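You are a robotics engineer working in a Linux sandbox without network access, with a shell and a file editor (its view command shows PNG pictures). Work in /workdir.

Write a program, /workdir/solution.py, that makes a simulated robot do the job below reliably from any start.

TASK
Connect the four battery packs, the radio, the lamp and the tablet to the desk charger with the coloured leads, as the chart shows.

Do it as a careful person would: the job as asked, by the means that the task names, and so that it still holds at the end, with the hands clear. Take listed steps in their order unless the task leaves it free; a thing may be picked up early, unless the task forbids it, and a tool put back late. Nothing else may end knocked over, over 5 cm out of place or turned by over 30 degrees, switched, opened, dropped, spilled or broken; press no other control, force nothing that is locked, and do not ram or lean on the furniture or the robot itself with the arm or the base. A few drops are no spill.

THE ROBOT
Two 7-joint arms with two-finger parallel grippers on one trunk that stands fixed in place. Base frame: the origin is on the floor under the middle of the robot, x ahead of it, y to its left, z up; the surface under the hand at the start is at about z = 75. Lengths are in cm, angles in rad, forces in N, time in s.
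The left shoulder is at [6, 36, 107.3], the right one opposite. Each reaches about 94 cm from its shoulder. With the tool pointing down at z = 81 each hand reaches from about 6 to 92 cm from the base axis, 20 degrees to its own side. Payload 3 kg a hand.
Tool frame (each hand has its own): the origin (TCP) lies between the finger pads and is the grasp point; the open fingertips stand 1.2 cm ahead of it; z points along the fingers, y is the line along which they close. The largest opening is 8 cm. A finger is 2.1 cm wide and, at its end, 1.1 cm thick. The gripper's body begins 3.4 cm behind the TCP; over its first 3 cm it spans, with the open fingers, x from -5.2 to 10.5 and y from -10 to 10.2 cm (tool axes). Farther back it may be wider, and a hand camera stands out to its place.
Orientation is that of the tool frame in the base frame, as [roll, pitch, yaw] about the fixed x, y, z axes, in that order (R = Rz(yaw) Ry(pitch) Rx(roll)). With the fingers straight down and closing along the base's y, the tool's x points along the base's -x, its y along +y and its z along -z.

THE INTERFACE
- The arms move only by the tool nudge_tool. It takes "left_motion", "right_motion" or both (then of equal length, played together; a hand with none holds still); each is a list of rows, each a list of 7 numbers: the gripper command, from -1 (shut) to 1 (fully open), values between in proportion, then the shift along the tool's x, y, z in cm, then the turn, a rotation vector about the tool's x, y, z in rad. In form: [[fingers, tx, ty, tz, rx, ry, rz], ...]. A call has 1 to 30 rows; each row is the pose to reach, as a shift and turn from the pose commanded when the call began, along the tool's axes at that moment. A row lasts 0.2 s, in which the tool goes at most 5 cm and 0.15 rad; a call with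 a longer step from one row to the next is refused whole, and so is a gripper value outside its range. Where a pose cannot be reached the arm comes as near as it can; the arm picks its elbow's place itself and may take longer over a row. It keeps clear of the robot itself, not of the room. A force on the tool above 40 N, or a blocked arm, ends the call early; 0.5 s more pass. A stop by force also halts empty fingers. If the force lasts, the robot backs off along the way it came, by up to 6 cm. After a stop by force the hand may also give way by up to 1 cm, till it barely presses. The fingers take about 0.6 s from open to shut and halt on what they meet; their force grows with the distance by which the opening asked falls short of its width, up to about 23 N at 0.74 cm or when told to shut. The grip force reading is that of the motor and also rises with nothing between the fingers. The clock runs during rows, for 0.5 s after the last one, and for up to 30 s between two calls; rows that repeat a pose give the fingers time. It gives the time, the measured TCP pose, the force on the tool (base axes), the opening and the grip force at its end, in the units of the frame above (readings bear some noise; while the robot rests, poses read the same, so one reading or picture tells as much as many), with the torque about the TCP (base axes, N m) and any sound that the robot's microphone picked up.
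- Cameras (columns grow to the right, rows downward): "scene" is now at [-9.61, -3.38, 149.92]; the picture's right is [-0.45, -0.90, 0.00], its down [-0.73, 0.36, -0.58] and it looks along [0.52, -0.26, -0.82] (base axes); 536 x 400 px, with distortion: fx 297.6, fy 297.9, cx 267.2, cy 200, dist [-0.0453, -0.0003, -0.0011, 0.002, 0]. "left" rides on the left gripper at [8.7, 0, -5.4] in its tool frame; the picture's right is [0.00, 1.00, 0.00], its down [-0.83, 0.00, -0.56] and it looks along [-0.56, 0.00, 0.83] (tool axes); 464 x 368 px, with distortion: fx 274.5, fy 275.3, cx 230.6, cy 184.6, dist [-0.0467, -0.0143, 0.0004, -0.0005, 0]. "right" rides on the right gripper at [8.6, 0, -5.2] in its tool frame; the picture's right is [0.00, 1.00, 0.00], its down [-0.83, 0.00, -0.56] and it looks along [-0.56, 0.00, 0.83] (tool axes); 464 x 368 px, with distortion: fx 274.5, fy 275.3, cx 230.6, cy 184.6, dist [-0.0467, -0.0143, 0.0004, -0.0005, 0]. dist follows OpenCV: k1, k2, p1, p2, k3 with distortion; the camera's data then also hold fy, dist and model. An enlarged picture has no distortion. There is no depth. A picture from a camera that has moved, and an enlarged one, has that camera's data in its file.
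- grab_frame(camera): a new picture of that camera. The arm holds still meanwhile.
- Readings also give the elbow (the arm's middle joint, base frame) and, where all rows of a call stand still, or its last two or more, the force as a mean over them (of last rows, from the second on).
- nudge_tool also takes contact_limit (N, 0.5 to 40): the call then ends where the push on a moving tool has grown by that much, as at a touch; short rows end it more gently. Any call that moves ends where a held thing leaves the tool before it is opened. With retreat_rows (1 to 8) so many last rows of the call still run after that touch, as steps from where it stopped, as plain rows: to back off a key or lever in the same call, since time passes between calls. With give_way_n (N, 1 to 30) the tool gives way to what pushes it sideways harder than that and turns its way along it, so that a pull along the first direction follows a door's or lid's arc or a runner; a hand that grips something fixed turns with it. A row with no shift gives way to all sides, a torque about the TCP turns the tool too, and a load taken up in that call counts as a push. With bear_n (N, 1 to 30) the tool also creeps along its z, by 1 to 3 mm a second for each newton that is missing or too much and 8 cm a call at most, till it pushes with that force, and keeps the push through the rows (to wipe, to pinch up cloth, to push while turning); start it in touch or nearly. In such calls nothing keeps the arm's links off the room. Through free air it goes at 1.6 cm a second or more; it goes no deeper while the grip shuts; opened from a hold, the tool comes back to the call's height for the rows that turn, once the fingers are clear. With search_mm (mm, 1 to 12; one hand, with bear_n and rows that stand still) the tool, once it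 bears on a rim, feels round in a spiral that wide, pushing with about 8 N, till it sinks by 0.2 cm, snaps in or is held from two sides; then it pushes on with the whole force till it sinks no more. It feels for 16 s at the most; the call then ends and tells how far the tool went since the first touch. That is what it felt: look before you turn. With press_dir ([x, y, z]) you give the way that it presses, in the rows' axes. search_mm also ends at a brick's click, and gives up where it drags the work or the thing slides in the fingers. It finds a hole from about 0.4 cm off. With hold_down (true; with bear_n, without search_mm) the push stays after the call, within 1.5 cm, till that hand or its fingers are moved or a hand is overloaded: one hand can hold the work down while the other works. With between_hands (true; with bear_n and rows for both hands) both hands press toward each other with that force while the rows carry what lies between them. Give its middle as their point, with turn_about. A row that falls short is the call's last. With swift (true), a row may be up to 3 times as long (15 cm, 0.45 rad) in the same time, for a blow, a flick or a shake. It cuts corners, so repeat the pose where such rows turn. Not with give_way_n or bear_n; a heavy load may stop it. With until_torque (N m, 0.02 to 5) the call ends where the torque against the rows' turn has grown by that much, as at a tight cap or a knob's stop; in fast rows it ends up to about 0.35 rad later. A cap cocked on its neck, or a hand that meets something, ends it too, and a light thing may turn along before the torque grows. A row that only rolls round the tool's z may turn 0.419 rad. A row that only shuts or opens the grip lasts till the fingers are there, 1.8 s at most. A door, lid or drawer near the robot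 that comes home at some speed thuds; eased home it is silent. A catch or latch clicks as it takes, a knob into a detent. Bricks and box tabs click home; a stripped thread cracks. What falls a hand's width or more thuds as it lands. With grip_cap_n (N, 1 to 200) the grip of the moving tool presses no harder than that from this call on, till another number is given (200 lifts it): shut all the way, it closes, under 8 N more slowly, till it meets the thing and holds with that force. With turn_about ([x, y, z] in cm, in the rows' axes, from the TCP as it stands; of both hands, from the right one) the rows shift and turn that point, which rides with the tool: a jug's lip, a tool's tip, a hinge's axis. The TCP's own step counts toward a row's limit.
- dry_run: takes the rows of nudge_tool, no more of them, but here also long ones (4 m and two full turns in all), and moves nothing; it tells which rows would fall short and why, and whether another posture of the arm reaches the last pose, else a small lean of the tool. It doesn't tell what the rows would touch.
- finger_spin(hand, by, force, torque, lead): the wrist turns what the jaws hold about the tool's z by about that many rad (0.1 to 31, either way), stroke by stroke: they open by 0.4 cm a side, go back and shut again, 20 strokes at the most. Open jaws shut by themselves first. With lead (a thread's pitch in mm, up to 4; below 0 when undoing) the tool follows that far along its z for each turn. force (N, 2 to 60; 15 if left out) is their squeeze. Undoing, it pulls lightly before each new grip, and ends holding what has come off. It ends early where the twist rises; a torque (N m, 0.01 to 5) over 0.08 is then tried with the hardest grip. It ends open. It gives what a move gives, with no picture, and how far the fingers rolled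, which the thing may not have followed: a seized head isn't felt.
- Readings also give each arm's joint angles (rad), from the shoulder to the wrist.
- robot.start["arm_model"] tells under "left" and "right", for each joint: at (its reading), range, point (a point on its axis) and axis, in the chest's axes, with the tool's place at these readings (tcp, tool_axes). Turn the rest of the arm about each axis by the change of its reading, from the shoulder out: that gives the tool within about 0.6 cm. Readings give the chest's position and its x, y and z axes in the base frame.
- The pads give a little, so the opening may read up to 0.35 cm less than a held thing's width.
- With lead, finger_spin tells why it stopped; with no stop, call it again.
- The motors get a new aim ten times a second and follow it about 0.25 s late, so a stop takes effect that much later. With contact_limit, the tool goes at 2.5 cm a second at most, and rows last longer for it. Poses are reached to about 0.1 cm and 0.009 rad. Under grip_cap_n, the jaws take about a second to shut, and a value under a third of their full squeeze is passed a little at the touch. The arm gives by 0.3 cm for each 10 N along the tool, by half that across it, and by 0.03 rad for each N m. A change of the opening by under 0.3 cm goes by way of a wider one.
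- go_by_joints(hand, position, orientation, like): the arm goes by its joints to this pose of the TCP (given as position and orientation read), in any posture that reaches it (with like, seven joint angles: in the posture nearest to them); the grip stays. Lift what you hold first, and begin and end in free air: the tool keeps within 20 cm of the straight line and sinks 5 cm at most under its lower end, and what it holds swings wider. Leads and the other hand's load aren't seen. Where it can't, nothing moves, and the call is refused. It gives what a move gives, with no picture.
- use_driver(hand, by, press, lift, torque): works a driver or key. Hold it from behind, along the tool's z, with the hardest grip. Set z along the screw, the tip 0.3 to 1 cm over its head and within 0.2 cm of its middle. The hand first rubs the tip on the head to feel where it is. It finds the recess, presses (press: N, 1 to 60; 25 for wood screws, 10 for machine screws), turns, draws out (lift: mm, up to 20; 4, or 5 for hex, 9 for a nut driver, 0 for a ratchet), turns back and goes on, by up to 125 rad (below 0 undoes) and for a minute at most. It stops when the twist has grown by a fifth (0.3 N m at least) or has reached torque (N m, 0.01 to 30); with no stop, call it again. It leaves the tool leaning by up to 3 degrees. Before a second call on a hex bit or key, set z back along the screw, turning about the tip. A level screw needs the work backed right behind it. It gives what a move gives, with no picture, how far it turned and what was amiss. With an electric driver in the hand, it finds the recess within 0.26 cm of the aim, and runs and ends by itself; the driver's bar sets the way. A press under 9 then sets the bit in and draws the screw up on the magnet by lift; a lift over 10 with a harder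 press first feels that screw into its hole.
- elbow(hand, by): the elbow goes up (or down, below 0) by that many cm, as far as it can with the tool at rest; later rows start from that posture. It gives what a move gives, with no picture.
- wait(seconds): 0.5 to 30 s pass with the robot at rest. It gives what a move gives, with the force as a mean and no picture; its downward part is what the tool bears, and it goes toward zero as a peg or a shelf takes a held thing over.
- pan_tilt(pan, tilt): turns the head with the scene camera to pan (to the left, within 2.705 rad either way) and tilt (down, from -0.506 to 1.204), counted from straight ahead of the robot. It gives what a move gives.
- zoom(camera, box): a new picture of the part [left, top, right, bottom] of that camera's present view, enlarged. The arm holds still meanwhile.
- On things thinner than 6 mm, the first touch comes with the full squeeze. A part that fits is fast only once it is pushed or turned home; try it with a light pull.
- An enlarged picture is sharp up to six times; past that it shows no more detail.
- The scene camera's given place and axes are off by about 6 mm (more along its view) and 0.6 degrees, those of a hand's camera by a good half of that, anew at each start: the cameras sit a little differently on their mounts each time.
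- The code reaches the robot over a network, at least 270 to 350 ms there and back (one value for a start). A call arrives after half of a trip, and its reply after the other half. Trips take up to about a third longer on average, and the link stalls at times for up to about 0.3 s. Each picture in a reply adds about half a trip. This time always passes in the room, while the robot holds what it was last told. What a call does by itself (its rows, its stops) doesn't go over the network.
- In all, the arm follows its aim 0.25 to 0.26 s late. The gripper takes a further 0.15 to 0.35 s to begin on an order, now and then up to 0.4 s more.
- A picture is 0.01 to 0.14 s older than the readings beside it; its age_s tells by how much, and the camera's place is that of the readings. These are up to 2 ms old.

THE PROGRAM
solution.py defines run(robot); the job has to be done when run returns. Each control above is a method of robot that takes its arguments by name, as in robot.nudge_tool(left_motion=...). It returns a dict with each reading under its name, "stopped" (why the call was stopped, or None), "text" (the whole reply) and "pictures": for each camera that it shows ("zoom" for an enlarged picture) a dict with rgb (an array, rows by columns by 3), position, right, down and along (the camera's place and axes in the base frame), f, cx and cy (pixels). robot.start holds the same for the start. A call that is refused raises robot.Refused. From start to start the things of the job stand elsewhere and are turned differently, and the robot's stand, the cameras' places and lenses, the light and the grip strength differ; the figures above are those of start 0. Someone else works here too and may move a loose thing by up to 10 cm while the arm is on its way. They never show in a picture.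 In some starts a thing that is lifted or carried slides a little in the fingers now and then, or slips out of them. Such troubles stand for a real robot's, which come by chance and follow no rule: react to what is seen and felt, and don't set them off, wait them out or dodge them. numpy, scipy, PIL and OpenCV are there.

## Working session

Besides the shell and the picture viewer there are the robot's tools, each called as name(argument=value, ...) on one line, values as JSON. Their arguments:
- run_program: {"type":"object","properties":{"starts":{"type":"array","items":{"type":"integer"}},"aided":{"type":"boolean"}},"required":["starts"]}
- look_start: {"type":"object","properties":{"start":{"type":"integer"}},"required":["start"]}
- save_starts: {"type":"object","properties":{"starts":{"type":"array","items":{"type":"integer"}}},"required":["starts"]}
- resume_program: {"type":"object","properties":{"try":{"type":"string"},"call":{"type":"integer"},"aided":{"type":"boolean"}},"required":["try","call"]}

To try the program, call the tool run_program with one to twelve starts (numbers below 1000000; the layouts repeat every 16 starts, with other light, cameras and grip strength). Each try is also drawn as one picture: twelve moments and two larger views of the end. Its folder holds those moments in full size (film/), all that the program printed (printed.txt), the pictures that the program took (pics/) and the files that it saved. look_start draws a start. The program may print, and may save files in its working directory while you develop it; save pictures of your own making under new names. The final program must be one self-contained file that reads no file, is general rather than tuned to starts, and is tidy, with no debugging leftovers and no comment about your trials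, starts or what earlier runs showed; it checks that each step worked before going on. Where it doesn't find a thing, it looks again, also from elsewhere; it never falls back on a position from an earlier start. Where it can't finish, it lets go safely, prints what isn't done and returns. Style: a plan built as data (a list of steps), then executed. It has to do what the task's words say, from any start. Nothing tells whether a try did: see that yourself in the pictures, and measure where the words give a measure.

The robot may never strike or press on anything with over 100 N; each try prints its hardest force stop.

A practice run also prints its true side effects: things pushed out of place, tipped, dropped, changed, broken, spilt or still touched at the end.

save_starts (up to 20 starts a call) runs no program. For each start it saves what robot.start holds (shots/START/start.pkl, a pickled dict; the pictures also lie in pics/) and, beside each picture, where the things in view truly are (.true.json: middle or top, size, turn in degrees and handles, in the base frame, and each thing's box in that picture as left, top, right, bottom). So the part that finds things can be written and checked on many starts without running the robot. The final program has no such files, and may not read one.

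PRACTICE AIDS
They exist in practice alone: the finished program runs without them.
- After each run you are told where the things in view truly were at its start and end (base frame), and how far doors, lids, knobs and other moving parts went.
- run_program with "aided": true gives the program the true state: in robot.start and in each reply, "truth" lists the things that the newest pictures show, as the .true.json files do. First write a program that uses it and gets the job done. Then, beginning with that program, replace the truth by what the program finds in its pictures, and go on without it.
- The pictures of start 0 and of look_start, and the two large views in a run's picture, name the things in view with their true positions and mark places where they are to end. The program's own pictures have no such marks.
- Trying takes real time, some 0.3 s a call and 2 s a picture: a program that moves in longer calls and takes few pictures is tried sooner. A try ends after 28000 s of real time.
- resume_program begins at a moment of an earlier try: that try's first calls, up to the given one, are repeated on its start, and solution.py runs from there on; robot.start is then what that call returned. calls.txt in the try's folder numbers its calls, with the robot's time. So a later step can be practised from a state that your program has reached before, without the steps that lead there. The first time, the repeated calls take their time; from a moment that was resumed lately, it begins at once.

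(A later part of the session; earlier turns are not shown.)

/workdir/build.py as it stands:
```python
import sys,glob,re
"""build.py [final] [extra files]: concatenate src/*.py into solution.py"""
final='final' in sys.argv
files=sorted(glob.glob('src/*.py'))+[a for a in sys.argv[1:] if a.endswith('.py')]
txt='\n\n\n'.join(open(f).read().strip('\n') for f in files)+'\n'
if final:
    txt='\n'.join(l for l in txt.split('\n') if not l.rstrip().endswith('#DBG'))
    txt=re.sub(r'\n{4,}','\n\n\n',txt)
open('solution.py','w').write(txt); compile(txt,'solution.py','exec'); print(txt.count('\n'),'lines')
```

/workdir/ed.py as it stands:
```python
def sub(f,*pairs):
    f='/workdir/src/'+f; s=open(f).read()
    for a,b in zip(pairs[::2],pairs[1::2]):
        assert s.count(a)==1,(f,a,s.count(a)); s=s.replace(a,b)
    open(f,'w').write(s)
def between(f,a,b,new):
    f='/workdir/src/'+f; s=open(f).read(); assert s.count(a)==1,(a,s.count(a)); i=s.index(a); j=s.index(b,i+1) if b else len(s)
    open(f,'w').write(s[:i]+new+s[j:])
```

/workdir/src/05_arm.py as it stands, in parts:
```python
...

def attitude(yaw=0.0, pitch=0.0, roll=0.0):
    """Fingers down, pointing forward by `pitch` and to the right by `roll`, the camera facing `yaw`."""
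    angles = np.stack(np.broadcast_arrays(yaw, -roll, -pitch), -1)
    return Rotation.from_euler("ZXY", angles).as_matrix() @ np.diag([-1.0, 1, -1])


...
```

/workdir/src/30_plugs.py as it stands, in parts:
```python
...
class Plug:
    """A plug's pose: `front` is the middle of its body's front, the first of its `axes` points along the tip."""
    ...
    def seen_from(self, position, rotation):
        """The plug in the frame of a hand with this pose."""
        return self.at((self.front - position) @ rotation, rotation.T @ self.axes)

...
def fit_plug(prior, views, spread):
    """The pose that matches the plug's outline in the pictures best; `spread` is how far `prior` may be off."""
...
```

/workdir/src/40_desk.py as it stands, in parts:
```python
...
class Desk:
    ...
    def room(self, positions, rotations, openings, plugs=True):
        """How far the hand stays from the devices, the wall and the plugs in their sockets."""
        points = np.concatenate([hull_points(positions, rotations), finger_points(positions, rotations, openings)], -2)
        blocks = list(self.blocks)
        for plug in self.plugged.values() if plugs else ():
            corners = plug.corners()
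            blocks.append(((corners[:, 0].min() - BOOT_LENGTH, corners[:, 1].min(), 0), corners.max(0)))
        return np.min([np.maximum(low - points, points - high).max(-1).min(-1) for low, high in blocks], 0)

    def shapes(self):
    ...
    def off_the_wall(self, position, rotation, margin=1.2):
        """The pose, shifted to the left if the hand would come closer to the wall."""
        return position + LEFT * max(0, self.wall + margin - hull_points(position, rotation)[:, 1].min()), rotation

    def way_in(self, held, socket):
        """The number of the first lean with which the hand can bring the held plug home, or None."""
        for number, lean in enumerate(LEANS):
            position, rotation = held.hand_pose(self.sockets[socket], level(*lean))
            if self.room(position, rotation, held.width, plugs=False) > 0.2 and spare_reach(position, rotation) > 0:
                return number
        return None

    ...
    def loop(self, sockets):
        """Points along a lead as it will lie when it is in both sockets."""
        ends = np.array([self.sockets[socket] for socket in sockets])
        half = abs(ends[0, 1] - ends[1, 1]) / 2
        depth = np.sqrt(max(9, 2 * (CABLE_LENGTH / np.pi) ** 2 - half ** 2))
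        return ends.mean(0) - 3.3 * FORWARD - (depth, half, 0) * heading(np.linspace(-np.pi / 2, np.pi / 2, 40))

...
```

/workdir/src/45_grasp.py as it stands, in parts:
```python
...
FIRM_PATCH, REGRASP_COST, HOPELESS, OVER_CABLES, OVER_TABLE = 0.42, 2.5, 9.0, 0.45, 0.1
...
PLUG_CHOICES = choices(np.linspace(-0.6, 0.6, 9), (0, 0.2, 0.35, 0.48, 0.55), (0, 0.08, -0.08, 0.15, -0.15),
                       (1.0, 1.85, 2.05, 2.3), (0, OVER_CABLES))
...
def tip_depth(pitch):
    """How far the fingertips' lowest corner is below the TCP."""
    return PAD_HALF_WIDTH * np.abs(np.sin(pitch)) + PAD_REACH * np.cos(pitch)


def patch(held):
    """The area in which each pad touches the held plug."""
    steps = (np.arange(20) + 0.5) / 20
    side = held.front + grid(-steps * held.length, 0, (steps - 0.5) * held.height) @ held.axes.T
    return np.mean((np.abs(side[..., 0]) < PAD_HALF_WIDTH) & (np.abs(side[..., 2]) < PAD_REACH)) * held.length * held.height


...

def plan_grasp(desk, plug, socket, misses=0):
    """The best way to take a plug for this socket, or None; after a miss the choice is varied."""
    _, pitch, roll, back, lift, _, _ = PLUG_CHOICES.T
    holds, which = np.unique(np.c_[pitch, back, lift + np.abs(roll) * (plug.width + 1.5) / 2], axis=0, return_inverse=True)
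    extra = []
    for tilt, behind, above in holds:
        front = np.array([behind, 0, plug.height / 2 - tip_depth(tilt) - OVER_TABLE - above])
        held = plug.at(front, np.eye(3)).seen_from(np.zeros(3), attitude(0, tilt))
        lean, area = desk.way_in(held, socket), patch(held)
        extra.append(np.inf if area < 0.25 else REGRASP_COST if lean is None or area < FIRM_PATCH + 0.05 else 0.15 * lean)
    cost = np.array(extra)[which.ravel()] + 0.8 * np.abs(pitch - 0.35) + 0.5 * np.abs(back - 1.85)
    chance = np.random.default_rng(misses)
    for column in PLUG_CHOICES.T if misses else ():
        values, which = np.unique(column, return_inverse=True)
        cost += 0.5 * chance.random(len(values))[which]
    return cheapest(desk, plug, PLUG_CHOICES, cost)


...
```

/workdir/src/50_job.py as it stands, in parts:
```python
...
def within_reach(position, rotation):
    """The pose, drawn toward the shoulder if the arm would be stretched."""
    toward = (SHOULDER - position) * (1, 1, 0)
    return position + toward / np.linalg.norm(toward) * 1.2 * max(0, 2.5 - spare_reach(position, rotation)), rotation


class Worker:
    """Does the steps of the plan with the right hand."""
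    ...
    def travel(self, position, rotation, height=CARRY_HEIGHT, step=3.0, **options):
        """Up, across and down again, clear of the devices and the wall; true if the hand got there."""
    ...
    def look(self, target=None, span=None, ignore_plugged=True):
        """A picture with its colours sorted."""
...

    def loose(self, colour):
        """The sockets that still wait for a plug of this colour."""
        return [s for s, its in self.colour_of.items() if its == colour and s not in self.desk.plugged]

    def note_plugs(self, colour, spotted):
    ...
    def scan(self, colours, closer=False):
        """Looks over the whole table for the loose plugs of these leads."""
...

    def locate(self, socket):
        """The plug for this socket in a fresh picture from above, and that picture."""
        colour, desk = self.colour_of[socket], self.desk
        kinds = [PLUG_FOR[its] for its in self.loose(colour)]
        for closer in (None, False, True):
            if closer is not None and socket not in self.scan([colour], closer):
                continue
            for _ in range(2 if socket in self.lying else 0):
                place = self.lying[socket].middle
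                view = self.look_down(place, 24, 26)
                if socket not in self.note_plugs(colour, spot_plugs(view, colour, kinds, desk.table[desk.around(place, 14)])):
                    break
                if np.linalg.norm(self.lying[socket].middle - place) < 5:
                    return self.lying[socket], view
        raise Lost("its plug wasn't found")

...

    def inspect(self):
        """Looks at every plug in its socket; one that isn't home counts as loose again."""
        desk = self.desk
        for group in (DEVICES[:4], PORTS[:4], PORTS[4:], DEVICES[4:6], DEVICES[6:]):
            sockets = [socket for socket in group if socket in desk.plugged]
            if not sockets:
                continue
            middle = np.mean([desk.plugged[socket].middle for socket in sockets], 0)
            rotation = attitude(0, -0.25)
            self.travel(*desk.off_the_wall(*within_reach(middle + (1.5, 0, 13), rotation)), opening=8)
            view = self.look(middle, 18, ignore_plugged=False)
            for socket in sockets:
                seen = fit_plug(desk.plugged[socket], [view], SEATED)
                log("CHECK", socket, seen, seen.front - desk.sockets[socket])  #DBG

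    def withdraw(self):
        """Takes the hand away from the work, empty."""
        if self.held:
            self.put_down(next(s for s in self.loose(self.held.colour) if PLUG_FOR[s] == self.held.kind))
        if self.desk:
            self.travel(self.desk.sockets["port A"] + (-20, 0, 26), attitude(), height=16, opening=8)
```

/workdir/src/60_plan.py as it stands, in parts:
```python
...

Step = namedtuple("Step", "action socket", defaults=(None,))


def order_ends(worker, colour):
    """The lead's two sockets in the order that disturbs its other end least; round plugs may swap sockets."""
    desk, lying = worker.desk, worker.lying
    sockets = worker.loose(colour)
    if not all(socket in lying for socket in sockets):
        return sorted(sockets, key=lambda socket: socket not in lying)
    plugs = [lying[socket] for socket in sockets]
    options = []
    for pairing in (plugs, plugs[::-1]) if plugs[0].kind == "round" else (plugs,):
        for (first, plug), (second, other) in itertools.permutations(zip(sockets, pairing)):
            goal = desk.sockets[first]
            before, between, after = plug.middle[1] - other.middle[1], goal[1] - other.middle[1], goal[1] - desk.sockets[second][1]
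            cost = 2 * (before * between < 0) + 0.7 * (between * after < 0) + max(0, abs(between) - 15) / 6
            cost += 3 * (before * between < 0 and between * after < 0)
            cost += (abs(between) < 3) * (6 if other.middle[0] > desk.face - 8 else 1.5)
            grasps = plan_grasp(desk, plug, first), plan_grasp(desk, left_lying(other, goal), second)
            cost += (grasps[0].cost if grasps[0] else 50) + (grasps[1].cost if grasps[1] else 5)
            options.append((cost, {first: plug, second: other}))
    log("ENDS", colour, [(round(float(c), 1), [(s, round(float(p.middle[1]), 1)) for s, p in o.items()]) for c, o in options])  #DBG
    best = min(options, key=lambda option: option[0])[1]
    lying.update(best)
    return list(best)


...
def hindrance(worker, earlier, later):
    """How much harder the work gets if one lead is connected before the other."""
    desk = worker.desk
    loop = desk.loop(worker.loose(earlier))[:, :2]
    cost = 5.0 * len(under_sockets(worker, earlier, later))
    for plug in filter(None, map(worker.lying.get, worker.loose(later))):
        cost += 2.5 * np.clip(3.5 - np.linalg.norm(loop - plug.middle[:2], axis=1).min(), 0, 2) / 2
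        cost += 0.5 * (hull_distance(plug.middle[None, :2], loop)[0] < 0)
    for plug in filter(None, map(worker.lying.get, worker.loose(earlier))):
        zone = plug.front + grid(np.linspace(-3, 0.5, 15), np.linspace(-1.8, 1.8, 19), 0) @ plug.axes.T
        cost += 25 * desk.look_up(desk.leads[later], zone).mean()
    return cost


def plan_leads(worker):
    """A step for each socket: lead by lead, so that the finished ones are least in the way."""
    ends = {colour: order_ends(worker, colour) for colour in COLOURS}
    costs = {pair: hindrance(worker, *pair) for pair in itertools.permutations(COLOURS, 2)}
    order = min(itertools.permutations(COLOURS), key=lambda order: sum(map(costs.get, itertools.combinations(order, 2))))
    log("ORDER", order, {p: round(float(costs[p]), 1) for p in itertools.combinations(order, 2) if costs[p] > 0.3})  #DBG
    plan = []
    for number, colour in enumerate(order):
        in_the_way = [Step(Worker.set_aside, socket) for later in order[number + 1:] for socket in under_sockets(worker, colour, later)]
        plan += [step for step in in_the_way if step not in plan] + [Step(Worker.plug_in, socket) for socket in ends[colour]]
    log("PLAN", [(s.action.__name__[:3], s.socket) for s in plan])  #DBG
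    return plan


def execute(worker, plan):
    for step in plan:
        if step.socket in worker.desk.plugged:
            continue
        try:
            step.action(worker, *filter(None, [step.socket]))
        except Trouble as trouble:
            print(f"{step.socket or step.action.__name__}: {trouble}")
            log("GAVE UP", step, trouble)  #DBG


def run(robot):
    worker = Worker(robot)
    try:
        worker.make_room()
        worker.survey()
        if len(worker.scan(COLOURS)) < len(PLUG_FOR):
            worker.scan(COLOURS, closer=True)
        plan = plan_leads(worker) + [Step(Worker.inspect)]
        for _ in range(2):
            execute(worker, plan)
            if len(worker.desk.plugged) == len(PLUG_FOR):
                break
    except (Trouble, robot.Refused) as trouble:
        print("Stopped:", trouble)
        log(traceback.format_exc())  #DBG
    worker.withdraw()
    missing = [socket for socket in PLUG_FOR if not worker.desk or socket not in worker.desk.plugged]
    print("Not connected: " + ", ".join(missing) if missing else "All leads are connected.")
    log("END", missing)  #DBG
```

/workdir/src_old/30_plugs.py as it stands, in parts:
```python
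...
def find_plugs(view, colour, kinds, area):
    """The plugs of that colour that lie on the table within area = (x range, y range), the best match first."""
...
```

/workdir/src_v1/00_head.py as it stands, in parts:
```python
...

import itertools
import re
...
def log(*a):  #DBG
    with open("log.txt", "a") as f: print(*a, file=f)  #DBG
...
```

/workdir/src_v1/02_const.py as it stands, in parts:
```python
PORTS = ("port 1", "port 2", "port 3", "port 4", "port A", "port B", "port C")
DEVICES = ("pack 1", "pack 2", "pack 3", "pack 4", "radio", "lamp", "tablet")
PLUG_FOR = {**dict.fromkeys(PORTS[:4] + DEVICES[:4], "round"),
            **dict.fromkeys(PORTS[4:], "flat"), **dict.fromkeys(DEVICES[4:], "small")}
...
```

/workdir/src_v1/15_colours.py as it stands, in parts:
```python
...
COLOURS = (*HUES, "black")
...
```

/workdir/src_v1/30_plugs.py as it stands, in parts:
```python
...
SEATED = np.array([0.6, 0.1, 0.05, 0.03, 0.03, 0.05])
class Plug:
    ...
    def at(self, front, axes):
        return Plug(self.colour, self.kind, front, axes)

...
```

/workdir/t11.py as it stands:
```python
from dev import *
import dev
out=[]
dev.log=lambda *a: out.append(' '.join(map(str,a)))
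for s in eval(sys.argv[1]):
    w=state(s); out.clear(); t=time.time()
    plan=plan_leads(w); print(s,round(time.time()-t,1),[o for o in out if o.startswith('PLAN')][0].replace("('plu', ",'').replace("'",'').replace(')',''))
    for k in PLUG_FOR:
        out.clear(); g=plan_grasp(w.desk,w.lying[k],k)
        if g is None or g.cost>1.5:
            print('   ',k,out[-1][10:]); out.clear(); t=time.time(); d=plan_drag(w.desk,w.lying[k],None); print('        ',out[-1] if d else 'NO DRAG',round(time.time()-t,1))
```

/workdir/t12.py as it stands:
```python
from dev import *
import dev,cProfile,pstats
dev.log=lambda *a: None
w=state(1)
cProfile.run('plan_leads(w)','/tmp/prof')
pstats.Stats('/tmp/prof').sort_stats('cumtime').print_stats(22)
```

```bash
cd /workdir && python - <<'E'
from ed import *
sub('05_arm.py','''    angles = np.stack(np.broadcast_arrays(yaw, -roll, -pitch), -1)
    return Rotation.from_euler("ZXY", angles).as_matrix() @ np.diag([-1.0, 1, -1])
''','''    return turning(2, yaw) @ turning(0, -roll) @ turning(1, np.pi - pitch)
''','''def attitude(yaw''','''def turning(axis, angle):
    """The rotation matrices for these angles about a coordinate axis."""
    matrix = np.zeros(np.shape(angle) + (3, 3))
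    first, second = (axis + 1) % 3, (axis + 2) % 3
    matrix[..., axis, axis] = 1
    matrix[..., first, first] = matrix[..., second, second] = np.cos(angle)
    matrix[..., second, first], matrix[..., first, second] = np.sin(angle), -np.sin(angle)
    return matrix


def attitude(yaw''')
sub('40_desk.py','''        return np.min([np.maximum(low - points, points - high).max(-1).min(-1) for low, high in blocks], 0)
''','''        points = np.moveaxis(points, -1, 0).astype(np.float32, order="C")
        room = np.inf
        for low, high in np.array(blocks, np.float32):
            x, y, z = (np.maximum(start - along, along - end) for along, start, end in zip(points, low, high))
            room = np.minimum(room, np.maximum(np.maximum(x, y), z).min(-1))
        return room
''')
between('45_grasp.py','def plan_grasp(','    chance = np.random','''@functools.cache
def hold_costs(desk, kind, socket):
    """For each of PLUG_CHOICES, how badly the plug would then sit in the fingers for this socket."""
    plug = Plug(None, kind, np.zeros(3), np.eye(3))
    _, pitch, roll, back, lift, _, _ = PLUG_CHOICES.T
    holds, which = np.unique(np.c_[pitch, back, lift + np.abs(roll) * (plug.width + 1.5) / 2], axis=0, return_inverse=True)
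    extra = []
    for tilt, behind, above in holds:
        front = np.array([behind, 0, plug.height / 2 - tip_depth(tilt) - OVER_TABLE - above])
        held = plug.at(front, np.eye(3)).seen_from(np.zeros(3), attitude(0, tilt))
        area = patch(held)
        lean = desk.way_in(held, socket) if area >= FIRM_PATCH + 0.05 else None
        extra.append(np.inf if area < 0.25 else REGRASP_COST if lean is None else 0.15 * lean)
    return np.array(extra)[which.ravel()] + 0.8 * np.abs(pitch - 0.35) + 0.5 * np.abs(back - 1.85)


def plan_grasp(desk, plug, socket, misses=0):
    """The best way to take a plug for this socket, or None; after a miss the choice is varied."""
    cost = hold_costs(desk, plug.kind, socket).copy()
''')
sub('00_head.py','import itertools','import functools\nimport itertools')
E
python - <<'E'
from dev import *
a=np.array([0.3,0.2,-0.4])
print(np.abs(attitude(*a)-Rotation.from_euler("ZXY",[a[0],-a[2],-a[1]]).as_matrix() @ np.diag([-1.0, 1, -1])).max())
E
python t12.py | cut -c1-160 | tail -28 | head -16; python t11.py "range(16)" 2>&1 | cut -c1-230
```

```text
2.914335439641036e-16
   Ordered by: cumulative time
   List reduced from 206 to 22 due to restriction <22>

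   ncalls  tottime  percall  cumtime  percall filename:lineno(function)
        1    0.000    0.000   16.604   16.604 {built-in method builtins.exec}
        1    0.000    0.000   16.604   16.604 <string>:1(<module>)
        1    0.002    0.002   16.604   16.604 /workdir/src/60_plan.py:52(plan_leads)
        7    0.005    0.001   16.477    2.354 /workdir/src/60_plan.py:6(order_ends)
       44    0.027    0.001   16.461    0.374 /workdir/src/45_grasp.py:111(plan_grasp)
       44    1.701    0.039   10.752    0.244 /workdir/src/45_grasp.py:61(cheapest)
       14    0.080    0.006    5.675    0.405 /workdir/src/45_grasp.py:95(hold_costs)
     4040    1.356    0.000    5.460    0.001 /workdir/src/40_desk.py:70(room)
      835    0.058    0.000    4.037    0.005 /workdir/src/40_desk.py:93(way_in)
      770    1.593    0.002    2.581    0.003 /workdir/src/40_desk.py:126(look_up)
   210080    1.960    0.000    1.960    0.000 /workdir/src/40_desk.py:80(<genexpr>)
    53393    0.077    0.000    1.674    0.000 {method 'min' of 'numpy.ndarray' objects}
0 8.1 PLAN [pack 2, port 1, port 4, pack 3, pack 4, port 3, lamp, port A, port C, tablet, port 2, pack 1, port B, radio]
1 17.9 PLAN [pack 2, port 1, port C, tablet, (set, pack 4, port 2, pack 1, port 4, pack 3, pack 4, port 3, port B, radio, lamp, port A]
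    port 1 black round [57.713 -9.967 75.572] ypr [ 0.455  0.009 -0.028] m0.91 None
             drag 7.15 [ 50.265 -13.719  76.327] -> [ 41.538 -12.028  75.027] -0.1 1.7 1.1
    lamp orange small [ 47.825 -49.377  75.48 ] ypr [ 0.542 -0.016  0.013] m0.92 ([0.0, 0.55, 0.08, 1.85, 0.0, 1.2, 0.3], 1.82)
             drag 7.1000000000000005 [ 40.931 -53.876  76.327] -> [ 33.538 -46.028  75.027] -0.29 1.5 0.9
2 9.6 PLAN [(set, pack 3, port 1, pack 2, port 4, pack 3, pack 4, port 3, port 2, pack 1, lamp, port A, port B, radio, port C, tablet]
    radio purple small [ 68.147 -58.982  75.473] ypr [-0.216 -0.01  -0.005] m0.94 None
             drag 20.099999999999998 [ 47.686 -53.795  76.316] -> [ 54.482 -31.068  75.016] -1.15 4.2 0.5
    tablet green small [ 60.451 -38.112  75.435] ypr [-0.481  0.001  0.01 ] m0.86 ([0.0, 0.35, -0.15, 1.0, 0.0, 1.2, 0.0], 4.09)
             drag 4.1 [ 55.959 -35.376  76.316] -> [ 48.482 -35.068  75.016] -0.23 1.7 0.7
3 8.8 PLAN [(set, pack 4, port 1, pack 2, pack 4, port 3, port 2, pack 1, lamp, port A, port 4, pack 3, port B, radio, port C, tablet]
    radio purple small [ 57.567 -45.744  75.514] ypr [ 0.425 -0.001 -0.015] m0.92 ([-0.6, 0.48, 0.08, 1.85, 0.0, 3.4, 1.3], 3.97)
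         NO DRAG 0.6
4 9.3 PLAN [pack 2, port 1, port 4, pack 3, pack 4, port 3, port 2, pack 1, lamp, port A, port C, tablet, port B, radio]
5 9.7 PLAN [(set, port 1, pack 3, port 4, port 3, pack 4, pack 2, port 1, port 2, pack 1, port B, radio, port C, tablet, lamp, port A]
    port 3 yellow round [ 46.213 -13.313  75.609] ypr [-0.177  0.008  0.012] m0.94 ([0.0, 0.2, 0.0, 2.05, 0.45, 1.2, 0.0], 1.51)
             drag 9.149999999999999 [ 36.054 -11.497  76.352] -> [34.511  2.903 75.052] -0.99 1.9 0.6
    port B purple flat [ 55.937 -64.968  75.526] ypr [ 0.44  -0.004 -0.012] m0.93 ([-0.45, 0.35, 0.08, 1.85, 0.0, 3.4, 1.3], 3.02)
             drag 3.0999999999999996 [ 52.522 -64.113  76.609] -> [ 42.511 -61.097  75.052] -0.94 2.4 0.7
    radio purple small [ 57.963 -69.321  75.517] ypr [ 0.438 -0.003  0.014] m0.92 None
         NO DRAG 0.4
6 9.7 PLAN [port 1, pack 2, port 4, pack 3, pack 4, port 3, port 2, pack 1, port B, radio, port C, tablet, lamp, port A]
    tablet green small [ 48.588 -29.147  75.453] ypr [ 0.04   0.003 -0.007] m0.94 ([0.0, 0.55, 0.0, 2.05, 0.0, 1.2, 0.0], 2.19)
             drag 3.0999999999999996 [ 44.341 -29.316  76.563] -> [ 40.437 -23.06   75.006] -0.72 1.0 0.6
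7 10.8 PLAN [port 1, pack 2, port 4, pack 3, pack 4, port 3, port C, tablet, port 2, pack 1, lamp, port A, radio, port B]
    port 4 red round [54.182 -4.646 75.561] ypr [0.183 0.002 0.033] m0.93 ([0.45, 0.35, -0.15, 2.3, 0.0, 2.0, -0.6], 3.38)
             drag 3.1500000000000004 [49.897 -5.389 76.326] -> [42.517 -7.08  75.026] 0.21 1.1 1.2
    pack 3 red round [53.451 -2.263 75.564] ypr [0.101 0.007 0.025] m0.93 ([-0.3, 0.35, 0.15, 2.3, 0.0, 2.0, 0.6], 2.69)
             drag 3.1500000000000004 [49.119 -2.651 76.326] -> [44.517 -9.08  75.026] 0.71 1.1 0.8
    tablet green small [ 53.491 -25.299  75.46 ] ypr [-0.352 -0.005 -0.03 ] m0.93 ([0.0, 0.55, 0.0, 2.05, 0.0, 1.2, 0.3], 1.54)
             drag 3.0999999999999996 [ 49.521 -23.786  76.326] -> [ 48.517 -19.08   75.026] -0.98 1.4 1.0
8 8.9 PLAN [pack 3, port 4, port 1, pack 2, pack 4, port 3, port C, tablet, port 2, pack 1, port B, radio, lamp, port A]
9 9.9 PLAN [(set, port 4, port 1, pack 2, (set, pack 1, pack 3, port 4, port 2, pack 1, pack 4, port 3, port B, radio, lamp, port A, port C, tablet]
10 12.3 PLAN [(set, pack 4, port 1, pack 2, port 4, pack 3, pack 4, port 3, port 2, pack 1, port C, tablet, lamp, port A, port B, radio]
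    port B purple flat [ 54.845 -45.465  75.506] ypr [ 0.157 -0.004 -0.001] m0.92 ([-0.3, 0.48, 0.08, 1.85, 0.0, 2.0, 0.6], 1.81)
             drag 3.0999999999999996 [ 51.129 -44.188  76.586] -> [ 42.45 -31.11  75.03] -1.31 1.8 0.4
    radio purple small [ 55.603 -50.196  75.495] ypr [ 0.153 -0.003  0.003] m0.92 None
         NO DRAG 0.4
    lamp orange small [ 60.347 -35.79   75.539] ypr [ 0.449 -0.026  0.056] m0.83 ([-0.3, 0.55, 0.0, 2.05, 0.0, 1.2, 0.0], 1.53)
             drag 6.1000000000000005 [ 53.654 -38.626  76.33 ] -> [ 46.45 -37.11  75.03] 0.06 1.3 0.8
    tablet green small [ 50.832 -24.245  75.452] ypr [-0.268 -0.004 -0.049] m0.90 ([0.0, 0.55, 0.0, 2.05, 0.0, 1.2, 0.0], 1.84)
             drag 3.0999999999999996 [ 46.654 -23.408  76.33 ] -> [ 40.45 -29.11  75.03] 0.51 1.1 0.5
11 10.5 PLAN [(set, pack 4, port 1, pack 2, port 4, pack 3, pack 4, port 3, port 2, pack 1, port C, tablet, lamp, port A, port B, radio]
    radio purple small [ 55.621 -68.564  75.484] ypr [ 0.039 -0.007 -0.012] m0.93 None
         NO DRAG 0.5
12 9.3 PLAN [port 1, pack 2, port 4, pack 3, pack 4, port 3, lamp, port A, port 2, pack 1, port B, radio, port C, tablet]
    radio purple small [ 51.277 -63.819  75.415] ypr [-0.42  -0.008 -0.   ] m0.94 ([-0.6, 0.55, -0.15, 1.85, 0.0, 1.2, 0.3], 6.39)
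             drag 12.1 [ 39.116 -58.601  76.264] -> [ 31.451 -48.085  74.964] -0.68 2.4 0.8
13 10.6 PLAN [pack 2, port 1, port 4, pack 3, pack 4, port 3, port 2, pack 1, lamp, port A, port C, tablet, port B, radio]
    port 1 black round [66.814 -1.198 75.514] ypr [-0.173 -0.004 -0.089] m0.89 ([-0.15, 0.0, 0.0, 2.3, 0.45, 1.2, 0.3], 1.62)
             drag 3.1500000000000004 [62.581 -0.153 76.302] -> [53.471  3.998 75.002] -0.39 1.3 0.9
    pack 3 red round [68.542 -2.771 75.522] ypr [ 0.004  0.    -0.065] m0.90 ([-0.15, 0.48, 0.0, 1.0, 0.45, 1.2, 0.0], 3.96)
             drag 5.15 [62.205 -2.997 76.302] -> [49.471 -2.002 75.002] -0.04 2.1 0.9
    port B purple flat [ 68.424 -49.49   75.479] ypr [ 0.384  0.004 -0.007] m0.93 ([-0.45, 0.35, 0.08, 1.85, 0.0, 1.2, 0.3], 2.05)
             drag 3.0999999999999996 [ 63.472 -48.577  76.302] -> [ 59.471 -44.002  75.002] -0.64 2.0 0.5
    radio purple small [ 70.187 -53.955  75.468] ypr [ 0.375  0.003 -0.001] m0.92 None
         NO DRAG 0.5
14 11.8 PLAN [port 1, pack 2, port 2, pack 1, (set, tablet, port B, radio, pack 3, port 4, pack 4, port 3, lamp, port A, port C, tablet]
    pack 2 black round [44.971  3.062 75.508] ypr [ 0.279 -0.003 -0.003] m0.87 ([0.0, 0.2, 0.0, 1.85, 0.45, 1.2, 0.0], 3.43)
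             drag 11.149999999999999 [32.694  1.548 76.262] -> [ 27.471 -16.039  74.962] 0.65 2.5 0.9
    radio purple small [ 49.584 -54.516  75.412] ypr [-0.398 -0.006 -0.012] m0.93 ([-0.6, 0.55, -0.15, 1.85, 0.0, 4.8, 2.0], 7.98)
             drag 14.1 [ 35.52  -48.66   76.262] -> [ 31.471 -36.039  74.962] -0.81 2.5 0.9
15 11.7 PLAN [(set, pack 4, port 4, pack 3, pack 4, port 3, pack 2, port 1, port 2, pack 1, port A, lamp, port C, tablet, radio, port B]
    pack 3 red round [ 65.149 -13.85   75.544] ypr [-0.613  0.015 -0.03 ] m0.90 ([0.3, 0.55, 0.0, 2.05, 0.0, 1.2, -0.3], 1.59)
             drag 5.15 [ 59.751 -10.415  76.571] -> [ 53.507 -21.118  75.015] 0.44 1.3 1.1
    tablet green small [ 56.777 -38.451  75.451] ypr [-0.207  0.014 -0.006] m0.92 ([0.0, 0.55, 0.0, 2.05, 0.0, 1.2, 0.0], 2.33)
             drag 7.1000000000000005 [ 48.722 -36.709  76.315] -> [ 41.507 -41.118  75.015] 0.2 1.5 0.5
```

```bash
cd /workdir && python - <<'E'
from ed import *
sub('50_job.py','''    def loose(self, colour):
        """The sockets that still wait for a plug of this colour."""
        return [s for s, its in self.colour_of.items() if its == colour and s not in self.desk.plugged]
''','''    def sockets_for(self, colour):
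        return [socket for socket, its in self.colour_of.items() if its == colour]

    def loose(self, colour):
        """The sockets that still wait for a plug of this colour."""
        return [socket for socket in self.sockets_for(colour) if socket not in self.desk.plugged]

    def open_leads(self):
        return [colour for colour in COLOURS if self.loose(colour)]
''','''    def locate(self, socket):''','''    def find_plugs(self):
        """Finds all loose plugs, with a closer look if one is missing."""
        colours = self.open_leads()
        if len(self.scan(colours)) < sum(len(self.loose(colour)) for colour in colours):
            self.scan(colours, closer=True)

    def locate(self, socket):''')
between('50_job.py','    def inspect(self):','    def withdraw(','''    def inspect(self):
        """Looks at every plug in its socket; one that isn't seen there from any side counts as loose again."""
        desk = self.desk
        for group in (DEVICES[:4], PORTS[:4], PORTS[4:], DEVICES[4:6], DEVICES[6:]):
            doubtful = [socket for socket in group if socket in desk.plugged]
            for offset, pitch in (((1.5, 0, 13), -0.25), ((-5, 0, 14), 0.1), ((-12, 3, 14), 0.45)):
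                if doubtful:
                    middle = np.mean([desk.plugged[socket].middle for socket in doubtful], 0)
                    self.travel(*desk.off_the_wall(*within_reach(middle + offset, attitude(0, pitch))), opening=8)
                    view = self.look(middle, 18, ignore_plugged=False)
                    doubtful = [socket for socket in doubtful if not self.is_home(socket, view)]
            for socket in doubtful:
                del desk.plugged[socket]
                self.lying.pop(socket, None)

    def is_home(self, socket, view):
        seen = fit_plug(self.desk.plugged[socket], [view], SEATED)
        log("CHECK", socket, seen, seen.front - self.desk.sockets[socket])  #DBG
        return seen.match > 0.5 and seen.front[0] > self.desk.sockets[socket][0] - 0.4

''')
sub('60_plan.py','''    if not all(socket in lying for socket in sockets):''','''    if sum(socket in lying for socket in sockets) < 2:''',
'desk.loop(worker.loose(earlier))','desk.loop(worker.sockets_for(earlier))',
'''    """A step for each socket: lead by lead, so that the finished ones are least in the way."""
    ends = {colour: order_ends(worker, colour) for colour in COLOURS}
    costs = {pair: hindrance(worker, *pair) for pair in itertools.permutations(COLOURS, 2)}
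    order = min(itertools.permutations(COLOURS), key''','''    """A step for each open socket: lead by lead, so that the finished ones are least in the way."""
    ends = {colour: order_ends(worker, colour) for colour in worker.open_leads()}
    costs = {pair: hindrance(worker, *pair) for pair in itertools.permutations(ends, 2)}
    order = min(itertools.permutations(ends), key''',
'''    return plan

''','''    return plan + [Step(Worker.inspect)]

''','''        if step.socket in worker.desk.plugged:
            continue
''','',
'''        if len(worker.scan(COLOURS)) < len(PLUG_FOR):
            worker.scan(COLOURS, closer=True)
        plan = plan_leads(worker) + [Step(Worker.inspect)]
        for _ in range(2):
            execute(worker, plan)
            if len(worker.desk.plugged) == len(PLUG_FOR):
                break
''','''        for _ in range(ROUNDS):
            if worker.open_leads():
                worker.find_plugs()
                execute(worker, plan_leads(worker))
''','''Step = namedtuple("Step", "action socket", defaults=(None,))
''','''Step = namedtuple("Step", "action socket", defaults=(None,))
ROUNDS = 3
''')
E
python build.py
```

```text
1485 lines
```

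run_program(starts=[1,2,3,5,7,10,13,14])

```text
start 1: the program ran to its end; ended at 1301 s after 516 calls; force stops 0; side effects: pressed on wallx- with the arm or base; picture: runs/021_start1/film.png
truly, at the start (base frame, cm): yellow charging lead middle [43.0, 9.7, 75.2]; yellow barrel plug middle [55.3, 9.3, 75.5], turned -103.0 degrees; yellow barrel plug middle [54.2, 4.6, 75.5], turned -103.0 degrees; black charging lead middle [44.7, -13.6, 75.3]; black barrel plug middle [54.5, -6.2, 75.5], turned -63.0 degrees; black barrel plug middle [56.7, -10.5, 75.5], turned -63.0 degrees; red charging lead middle [33.1, -19.1, 75.3]; red barrel plug middle [45.1, -14.5, 75.5], turned -75.0 degrees; red barrel plug middle [44.5, -19.1, 75.6], turned -69.0 degrees; blue charging lead middle [41.2, -23.9, 75.3]; blue barrel plug middle [52.0, -20.5, 75.5], turned -86.0 degrees; blue barrel plug middle [54.2, -24.5, 75.5], turned -83.0 degrees; green charging lead middle [40.3, -37.5, 75.2]; green flat plug middle [52.5, -35.7, 75.4], turned -93.0 degrees; green small plug middle [52.1, -40.5, 75.4], turned -93.0 degrees; orange charging lead middle [35.2, -54.0, 75.2]
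truly, at the end (base frame, cm): yellow charging lead middle [44.9, -13.3, 76.8]; yellow barrel plug middle [55.3, -20.3, 78.5], turned -90.0 degrees; yellow barrel plug middle [55.3, -6.5, 78.6], turned -90.0 degrees; black charging lead middle [47.1, -7.0, 77.1]; black barrel plug middle [55.3, 0.3, 78.5], turned 90.0 degrees; black barrel plug middle [55.3, -14.4, 78.6], turned 89.0 degrees; red charging lead middle [44.5, -13.1, 76.4]; red barrel plug middle [55.3, -3.2, 78.5], turned -87.0 degrees; red barrel plug middle [55.3, -23.2, 78.6], turned -90.0 degrees; blue charging lead middle [48.3, -5.8, 78.0]; blue barrel plug middle [55.2, -17.3, 78.6], turned -92.0 degrees; blue barrel plug middle [55.3, 3.7, 78.6], turned -88.0 degrees; green charging lead middle [45.9, -45.3, 76.6]; green flat plug middle [55.3, -32.9, 78.6], turned -90.0 degrees; green small plug middle [55.1, -60.5, 78.6], turned -96.0 degrees; orange charging lead middle [45.5, -40.2, 76.6]
pack 2: the hand didn't get over the plug
All leads are connected.

start 2: the program ran to its end; ended at 978 s after 358 calls; force stops 0; side effects: none; picture: runs/021_start2/film.png
truly, at the start (base frame, cm): yellow charging lead middle [48.9, 5.9, 75.2]; yellow barrel plug middle [60.7, 9.4, 75.5], turned -85.0 degrees; yellow barrel plug middle [61.1, 4.6, 75.5], turned -85.0 degrees; black charging lead middle [56.6, 0.9, 75.2]; black barrel plug middle [69.1, 2.8, 75.5], turned -106.0 degrees; black barrel plug middle [67.8, -1.9, 75.5], turned -106.0 degrees; red charging lead middle [57.1, -18.4, 75.2]; red barrel plug middle [66.8, -10.9, 75.5], turned -64.0 degrees; red barrel plug middle [69.0, -15.2, 75.5], turned -64.0 degrees; blue charging lead middle [56.5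, -33.5, 75.6]; blue barrel plug middle [66.7, -26.7, 75.5], turned -72.0 degrees; blue barrel plug middle [68.2, -31.3, 75.5], turned -72.0 degrees; green charging lead middle [50.0, -29.6, 75.2]; green flat plug middle [61.7, -33.3, 75.4], turned -118.0 degrees; green small plug middle [59.3, -37.4, 75.4], turned -118.0 degrees; orange charging lead middle [45.2, -42.3, 75.2]
truly, at the end (base frame, cm): yellow charging lead middle [59.9, -8.3, 76.9]; yellow barrel plug middle [70.3, -15.3, 78.6], turned -90.0 degrees; yellow barrel plug middle [70.3, -1.5, 78.6], turned -90.0 degrees; black charging lead middle [58.9, -3.1, 76.6]; black barrel plug middle [70.3, 5.3, 78.6], turned -90.0 degrees; black barrel plug middle [70.3, -9.5, 78.6], turned -90.0 degrees; red charging lead middle [59.5, -8.5, 76.5]; red barrel plug middle [70.3, 1.9, 78.6], turned -90.0 degrees; red barrel plug middle [70.3, -18.2, 78.6], turned -90.0 degrees; blue charging lead middle [60.3, -3.2, 78.8]; blue barrel plug middle [70.3, -12.4, 78.6], turned -90.0 degrees; blue barrel plug middle [70.3, 8.7, 78.6], turned -90.0 degrees; green charging lead middle [61.5, -39.5, 76.7]; green flat plug middle [70.3, -27.9, 78.6], turned -90.0 degrees; green small plug middle [70.1, -55.5, 78.6], turned -96.0 degrees; orange charging lead middle [60.4, -34.9, 76.5]
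All leads are connected.

start 3: the program ran to its end; ended at 1333 s after 571 calls; force stops 0; side effects: pressed on wallx- with the arm or base; picture: runs/021_start3/film.png
truly, at the start (base frame, cm): yellow charging lead middle [44.7, 19.8, 75.4]; yellow barrel plug middle [56.9, 20.3, 75.5], turned -96.0 degrees; yellow barrel plug middle [56.4, 15.7, 75.5], turned -105.0 degrees; black charging lead middle [44.4, 14.1, 75.2]; black barrel plug middle [55.2, 8.5, 75.5], turned -122.0 degrees; black barrel plug middle [52.4, 4.6, 75.5], turned -126.0 degrees; red charging lead middle [40.2, 0.7, 75.2]; red barrel plug middle [52.5, -0.3, 75.5], turned -106.0 degrees; red barrel plug middle [51.2, -4.9, 75.5], turned -106.0 degrees; blue charging lead middle [45.3, -9.3, 75.2]; blue barrel plug middle [57.6, -10.0, 75.5], turned -105.0 degrees; blue barrel plug middle [56.4, -14.7, 75.5], turned -105.0 degrees; green charging lead middle [36.0, -24.9, 75.3]; green flat plug middle [46.5, -19.0, 75.4], turned -68.0 degrees; green small plug middle [48.2, -23.4, 75.4], turned -72.0 degrees; orange charging lead middle [37.5, -30.3, 75.2]
truly, at the end (base frame, cm): yellow charging lead middle [50.0, 2.3, 76.7]; yellow barrel plug middle [60.3, -5.2, 78.6], turned -91.0 degrees; yellow barrel plug middle [60.3, 8.5, 78.6], turned -88.0 degrees; black charging lead middle [49.0, 7.8, 76.3]; black barrel plug middle [60.3, 15.4, 78.5], turned -93.0 degrees; black barrel plug middle [60.3, 0.5, 78.6], turned -90.0 degrees; red charging lead middle [49.6, 1.4, 76.8]; red barrel plug middle [60.3, 11.9, 78.6], turned -90.0 degrees; red barrel plug middle [60.3, -8.2, 78.6], turned -90.0 degrees; blue charging lead middle [51.5, 8.0, 77.1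]; blue barrel plug middle [60.3, -2.4, 78.6], turned -91.0 degrees; blue barrel plug middle [60.3, 18.7, 78.6], turned -89.0 degrees; green charging lead middle [47.5, -26.2, 76.8]; green flat plug middle [60.3, -17.9, 78.6], turned -90.0 degrees; green small plug middle [49.0, -42.3, 75.8], turned -113.0 degrees; orange charging lead middle [50.1, -24.3, 76.8]
tablet: the hand didn't get over the plug
lamp: its plug wasn't found
tablet: its plug wasn't found
radio: its plug wasn't found
lamp: its plug wasn't found
tablet: its plug wasn't found
radio: its plug wasn't found
Not connected: radio, lamp, tablet

start 5: the program ran to its end; ended at 1201 s after 469 calls; force stops 0; side effects: none; picture: runs/021_start5/film.png
truly, at the start (base frame, cm): yellow charging lead middle [33.9, -7.7, 75.2]; yellow barrel plug middle [46.2, -8.1, 75.6], turned -106.0 degrees; yellow barrel plug middle [45.0, -13.0, 75.6], turned -99.0 degrees; black charging lead middle [47.1, -8.5, 75.2]; black barrel plug middle [58.5, -3.6, 75.5], turned -78.0 degrees; black barrel plug middle [59.4, -8.3, 75.5], turned -78.0 degrees; red charging lead middle [45.7, -16.5, 75.2]; red barrel plug middle [57.7, -13.8, 75.5], turned -89.0 degrees; red barrel plug middle [57.8, -18.6, 75.5], turned -89.0 degrees; blue charging lead middle [40.7, -25.0, 75.2]; blue barrel plug middle [52.4, -28.8, 75.5], turned -120.0 degrees; blue barrel plug middle [50.0, -33.0, 75.5], turned -120.0 degrees; green charging lead middle [41.6, -48.5, 75.2]; green flat plug middle [52.2, -42.2, 75.4], turned -70.0 degrees; green small plug middle [53.7, -46.7, 75.4], turned -70.0 degrees; orange charging lead middle [46.1, -56.1, 75.2]
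truly, at the end (base frame, cm): yellow charging lead middle [48.9, -18.3, 76.2]; yellow barrel plug middle [60.3, -11.5, 78.5], turned -90.0 degrees; yellow barrel plug middle [60.3, -25.3, 78.5], turned -90.0 degrees; black charging lead middle [48.8, -11.7, 76.6]; black barrel plug middle [60.3, -4.7, 78.6], turned -90.0 degrees; black barrel plug middle [60.3, -19.5, 78.5], turned -90.0 degrees; red charging lead middle [49.9, -18.4, 76.3]; red barrel plug middle [60.1, -8.1, 78.5], turned -90.0 degrees; red barrel plug middle [60.3, -28.2, 78.5], turned -90.0 degrees; blue charging lead middle [51.5, -11.8, 77.2]; blue barrel plug middle [60.3, -22.4, 78.6], turned -90.0 degrees; blue barrel plug middle [60.3, -1.3, 78.6], turned -90.0 degrees; green charging lead middle [50.8, -51.0, 76.7]; green flat plug middle [60.3, -37.9, 78.6], turned -90.0 degrees; green small plug middle [60.1, -65.5, 78.6], turned -97.0 degrees; orange charging lead middle [51.2, -46.0, 76.4]
All leads are connected.

start 7: the program ran to its end; ended at 909 s after 340 calls; force stops 0; side effects: none; picture: runs/021_start7/film.png
truly, at the start (base frame, cm): yellow charging lead middle [46.7, 17.2, 75.4]; yellow barrel plug middle [57.7, 23.3, 75.5], turned -69.0 degrees; yellow barrel plug middle [58.5, 18.6, 75.5], turned -75.0 degrees; black charging lead middle [45.7, 8.6, 75.4]; black barrel plug middle [57.7, 7.4, 75.5], turned -104.0 degrees; black barrel plug middle [56.7, 2.7, 75.5], turned -106.0 degrees; red charging lead middle [40.8, -5.6, 75.2]; red barrel plug middle [52.3, -2.3, 75.5], turned -84.0 degrees; red barrel plug middle [53.1, -4.8, 75.5], turned -80.0 degrees; blue charging lead middle [40.7, -11.0, 75.4]; blue barrel plug middle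 [53.1, -10.5, 75.5], turned -97.0 degrees; blue barrel plug middle [52.2, -15.1, 75.5], turned -101.0 degrees; green charging lead middle [41.9, -18.4, 75.2]; green flat plug middle [54.1, -20.4, 75.4], turned -110.0 degrees; green small plug middle [52.3, -24.8, 75.4], turned -110.0 degrees; orange charging lead middle [46.5, -28.3, 75.2]
truly, at the end (base frame, cm): yellow charging lead middle [50.5, 2.2, 77.2]; yellow barrel plug middle [60.3, 8.5, 78.6], turned -90.0 degrees; yellow barrel plug middle [60.3, -5.3, 78.5], turned -90.0 degrees; black charging lead middle [49.2, 7.2, 76.3]; black barrel plug middle [60.3, 15.3, 78.6], turned -90.0 degrees; black barrel plug middle [60.3, 0.5, 78.6], turned -91.0 degrees; red charging lead middle [49.9, 0.5, 76.3]; red barrel plug middle [60.3, 11.9, 78.5], turned -90.0 degrees; red barrel plug middle [60.3, -8.2, 78.6], turned -90.0 degrees; blue charging lead middle [49.9, 6.9, 77.6]; blue barrel plug middle [60.3, -2.4, 78.5], turned -90.0 degrees; blue barrel plug middle [60.3, 18.7, 78.5], turned -90.0 degrees; green charging lead middle [50.9, -30.6, 76.6]; green flat plug middle [60.3, -18.0, 78.6], turned -87.0 degrees; green small plug middle [60.1, -45.5, 78.6], turned -96.0 degrees; orange charging lead middle [51.0, -24.9, 76.5]
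All leads are connected.

start 10: the program ran to its end; ended at 1442 s after 536 calls; force stops 0; side effects: none; picture: runs/021_start10/film.png
truly, at the start (base frame, cm): yellow charging lead middle [48.3, 24.4, 75.2]; yellow barrel plug middle [60.3, 21.8, 75.5], turned -113.0 degrees; yellow barrel plug middle [58.4, 17.4, 75.5], turned -113.0 degrees; black charging lead middle [44.7, 3.1, 75.3]; black barrel plug middle [53.6, 12.1, 75.5], turned -54.0 degrees; black barrel plug middle [56.0, 7.4, 75.5], turned -57.0 degrees; red charging lead middle [41.3, 1.0, 75.5]; red barrel plug middle [52.7, -2.1, 75.6], turned -103.0 degrees; red barrel plug middle [52.9, 4.0, 75.6], turned -67.0 degrees; blue charging lead middle [46.9, -18.4, 75.2]; blue barrel plug middle [59.2, -19.1, 75.5], turned -105.0 degrees; blue barrel plug middle [58.0, -23.8, 75.5], turned -105.0 degrees; green charging lead middle [38.8, -18.4, 75.3]; green flat plug middle [51.1, -19.3, 75.4], turned -105.0 degrees; green small plug middle [49.6, -23.9, 75.4], turned -105.0 degrees; orange charging lead middle [47.4, -39.2, 75.2]
truly, at the end (base frame, cm): yellow charging lead middle [50.0, 1.2, 76.7]; yellow barrel plug middle [60.3, -5.3, 78.6], turned -90.0 degrees; yellow barrel plug middle [60.3, 8.5, 78.6], turned -90.0 degrees; black charging lead middle [53.9, 4.7, 77.2]; black barrel plug middle [60.3, 15.3, 78.6], turned -89.0 degrees; black barrel plug middle [60.1, 0.6, 78.6], turned -92.0 degrees; red charging lead middle [53.8, 0.9, 76.4]; red barrel plug middle [60.3, -8.2, 78.6], turned -89.0 degrees; red barrel plug middle [60.3, 11.9, 78.6], turned -89.0 degrees; blue charging lead middle [56.6, 0.7, 78.8]; blue barrel plug middle [60.0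, -2.8, 78.6], turned -77.0 degrees; blue barrel plug middle [60.3, 18.4, 78.6], turned -80.0 degrees; green charging lead middle [56.7, -26.1, 78.4]; green flat plug middle [60.2, -17.7, 78.6], turned -97.0 degrees; green small plug middle [60.1, -45.3, 78.6], turned -103.0 degrees; orange charging lead middle [50.1, -24.8, 76.6]
tablet: the plug needs a better grip
All leads are connected.

start 13: the program ran to its end; ended at 1401 s after 571 calls; force stops 0; side effects: none; picture: runs/021_start13/film.png
truly, at the start (base frame, cm): yellow charging lead middle [54.9, 9.8, 75.2]; yellow barrel plug middle [67.1, 12.1, 75.5], turned -91.0 degrees; yellow barrel plug middle [67.0, 7.3, 75.5], turned -91.0 degrees; black charging lead middle [54.1, 3.4, 75.2]; black barrel plug middle [66.4, 3.8, 75.5], turned -99.0 degrees; black barrel plug middle [65.6, -0.9, 75.5], turned -99.0 degrees; red charging lead middle [55.4, -4.7, 76.5]; red barrel plug middle [67.4, -2.7, 75.5], turned -103.0 degrees; red barrel plug middle [67.1, -7.5, 75.5], turned -46.0 degrees; blue charging lead middle [54.4, -9.7, 75.3]; blue barrel plug middle [65.9, -14.3, 75.5], turned -125.0 degrees; blue barrel plug middle [63.1, -18.2, 75.5], turned -123.0 degrees; green charging lead middle [56.8, -29.5, 75.2]; green flat plug middle [69.0, -28.0, 75.4], turned -94.0 degrees; green small plug middle [68.6, -32.8, 75.4], turned -94.0 degrees; orange charging lead middle [52.5, -44.0, 75.2]
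truly, at the end (base frame, cm): yellow charging lead middle [65.4, -3.0, 76.3]; yellow barrel plug middle [75.3, -10.3, 78.6], turned -90.0 degrees; yellow barrel plug middle [75.3, 3.5, 78.5], turned -90.0 degrees; black charging lead middle [63.8, 3.7, 77.0]; black barrel plug middle [75.3, 10.3, 78.5], turned -89.0 degrees; black barrel plug middle [75.3, -4.4, 78.6], turned -93.0 degrees; red charging lead middle [65.1, -2.8, 76.5]; red barrel plug middle [75.3, 6.9, 78.6], turned -90.0 degrees; red barrel plug middle [75.3, -13.2, 78.5], turned -178.0 degrees; blue charging lead middle [65.3, 1.6, 77.6]; blue barrel plug middle [75.3, -7.4, 78.6], turned -91.0 degrees; blue barrel plug middle [75.3, 13.7, 78.6], turned -90.0 degrees; green charging lead middle [66.3, -35.9, 76.5]; green flat plug middle [75.2, -23.0, 78.6], turned -85.0 degrees; green small plug middle [75.1, -50.5, 78.6], turned -97.0 degrees; orange charging lead middle [65.5, -30.4, 76.6]
pack 3: its plug wasn't found
pack 4: its plug wasn't found
pack 1: its plug wasn't found
pack 2: its plug wasn't found
pack 3: its plug wasn't found
pack 4: its plug wasn't found
pack 1: its plug wasn't found
pack 2: its plug wasn't found
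Not connected: pack 1, pack 2, pack 3, pack 4

start 14: the program ran to its end; ended at 937 s after 345 calls; force stops 0; side effects: none; picture: runs/021_start14/film.png
truly, at the start (base frame, cm): yellow charging lead middle [29.6, 4.8, 75.2]; yellow barrel plug middle [39.1, 11.1, 75.5], turned -69.0 degrees; yellow barrel plug middle [42.1, 8.2, 75.5], turned -73.0 degrees; black charging lead middle [31.9, -0.7, 76.4]; black barrel plug middle [43.7, 2.8, 75.7], turned -73.0 degrees; black barrel plug middle [43.9, -2.0, 75.5], turned -100.0 degrees; red charging lead middle [41.8, -0.8, 75.2]; red barrel plug middle [53.2, 3.5, 75.5], turned -80.0 degrees; red barrel plug middle [54.1, -1.2, 75.5], turned -80.0 degrees; blue charging lead middle [38.6, -17.9, 75.2]; blue barrel plug middle [50.6, -15.0, 75.5], turned -87.0 degrees; blue barrel plug middle [50.8, -19.8, 75.5], turned -87.0 degrees; green charging lead middle [39.0, -27.9, 75.2]; green flat plug middle [50.9, -24.6, 75.4], turned -86.0 degrees; green small plug middle [51.1, -29.4, 75.4], turned -86.0 degrees; orange charging lead middle [31.2, -36.0, 75.2]
truly, at the end (base frame, cm): yellow charging lead middle [45.0, -3.7, 77.1]; yellow barrel plug middle [55.3, -10.3, 78.6], turned -90.0 degrees; yellow barrel plug middle [55.3, 3.5, 78.5], turned -90.0 degrees; black charging lead middle [43.8, 2.9, 76.8]; black barrel plug middle [55.3, 10.3, 78.6], turned -90.0 degrees; black barrel plug middle [55.3, -4.5, 78.5], turned -35.0 degrees; red charging lead middle [45.6, -1.9, 76.5]; red barrel plug middle [55.3, 6.9, 78.6], turned -90.0 degrees; red barrel plug middle [55.3, -13.2, 78.6], turned -90.0 degrees; blue charging lead middle [45.8, 2.2, 77.2]; blue barrel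 plug middle [55.3, -7.4, 78.6], turned -90.0 degrees; blue barrel plug middle [55.3, 13.7, 78.6], turned -89.0 degrees; green charging lead middle [47.1, -36.1, 76.5]; green flat plug middle [55.3, -22.9, 78.6], turned -91.0 degrees; green small plug middle [55.1, -50.6, 78.6], turned -95.0 degrees; orange charging lead middle [45.0, -29.4, 76.6]
All leads are connected.
```

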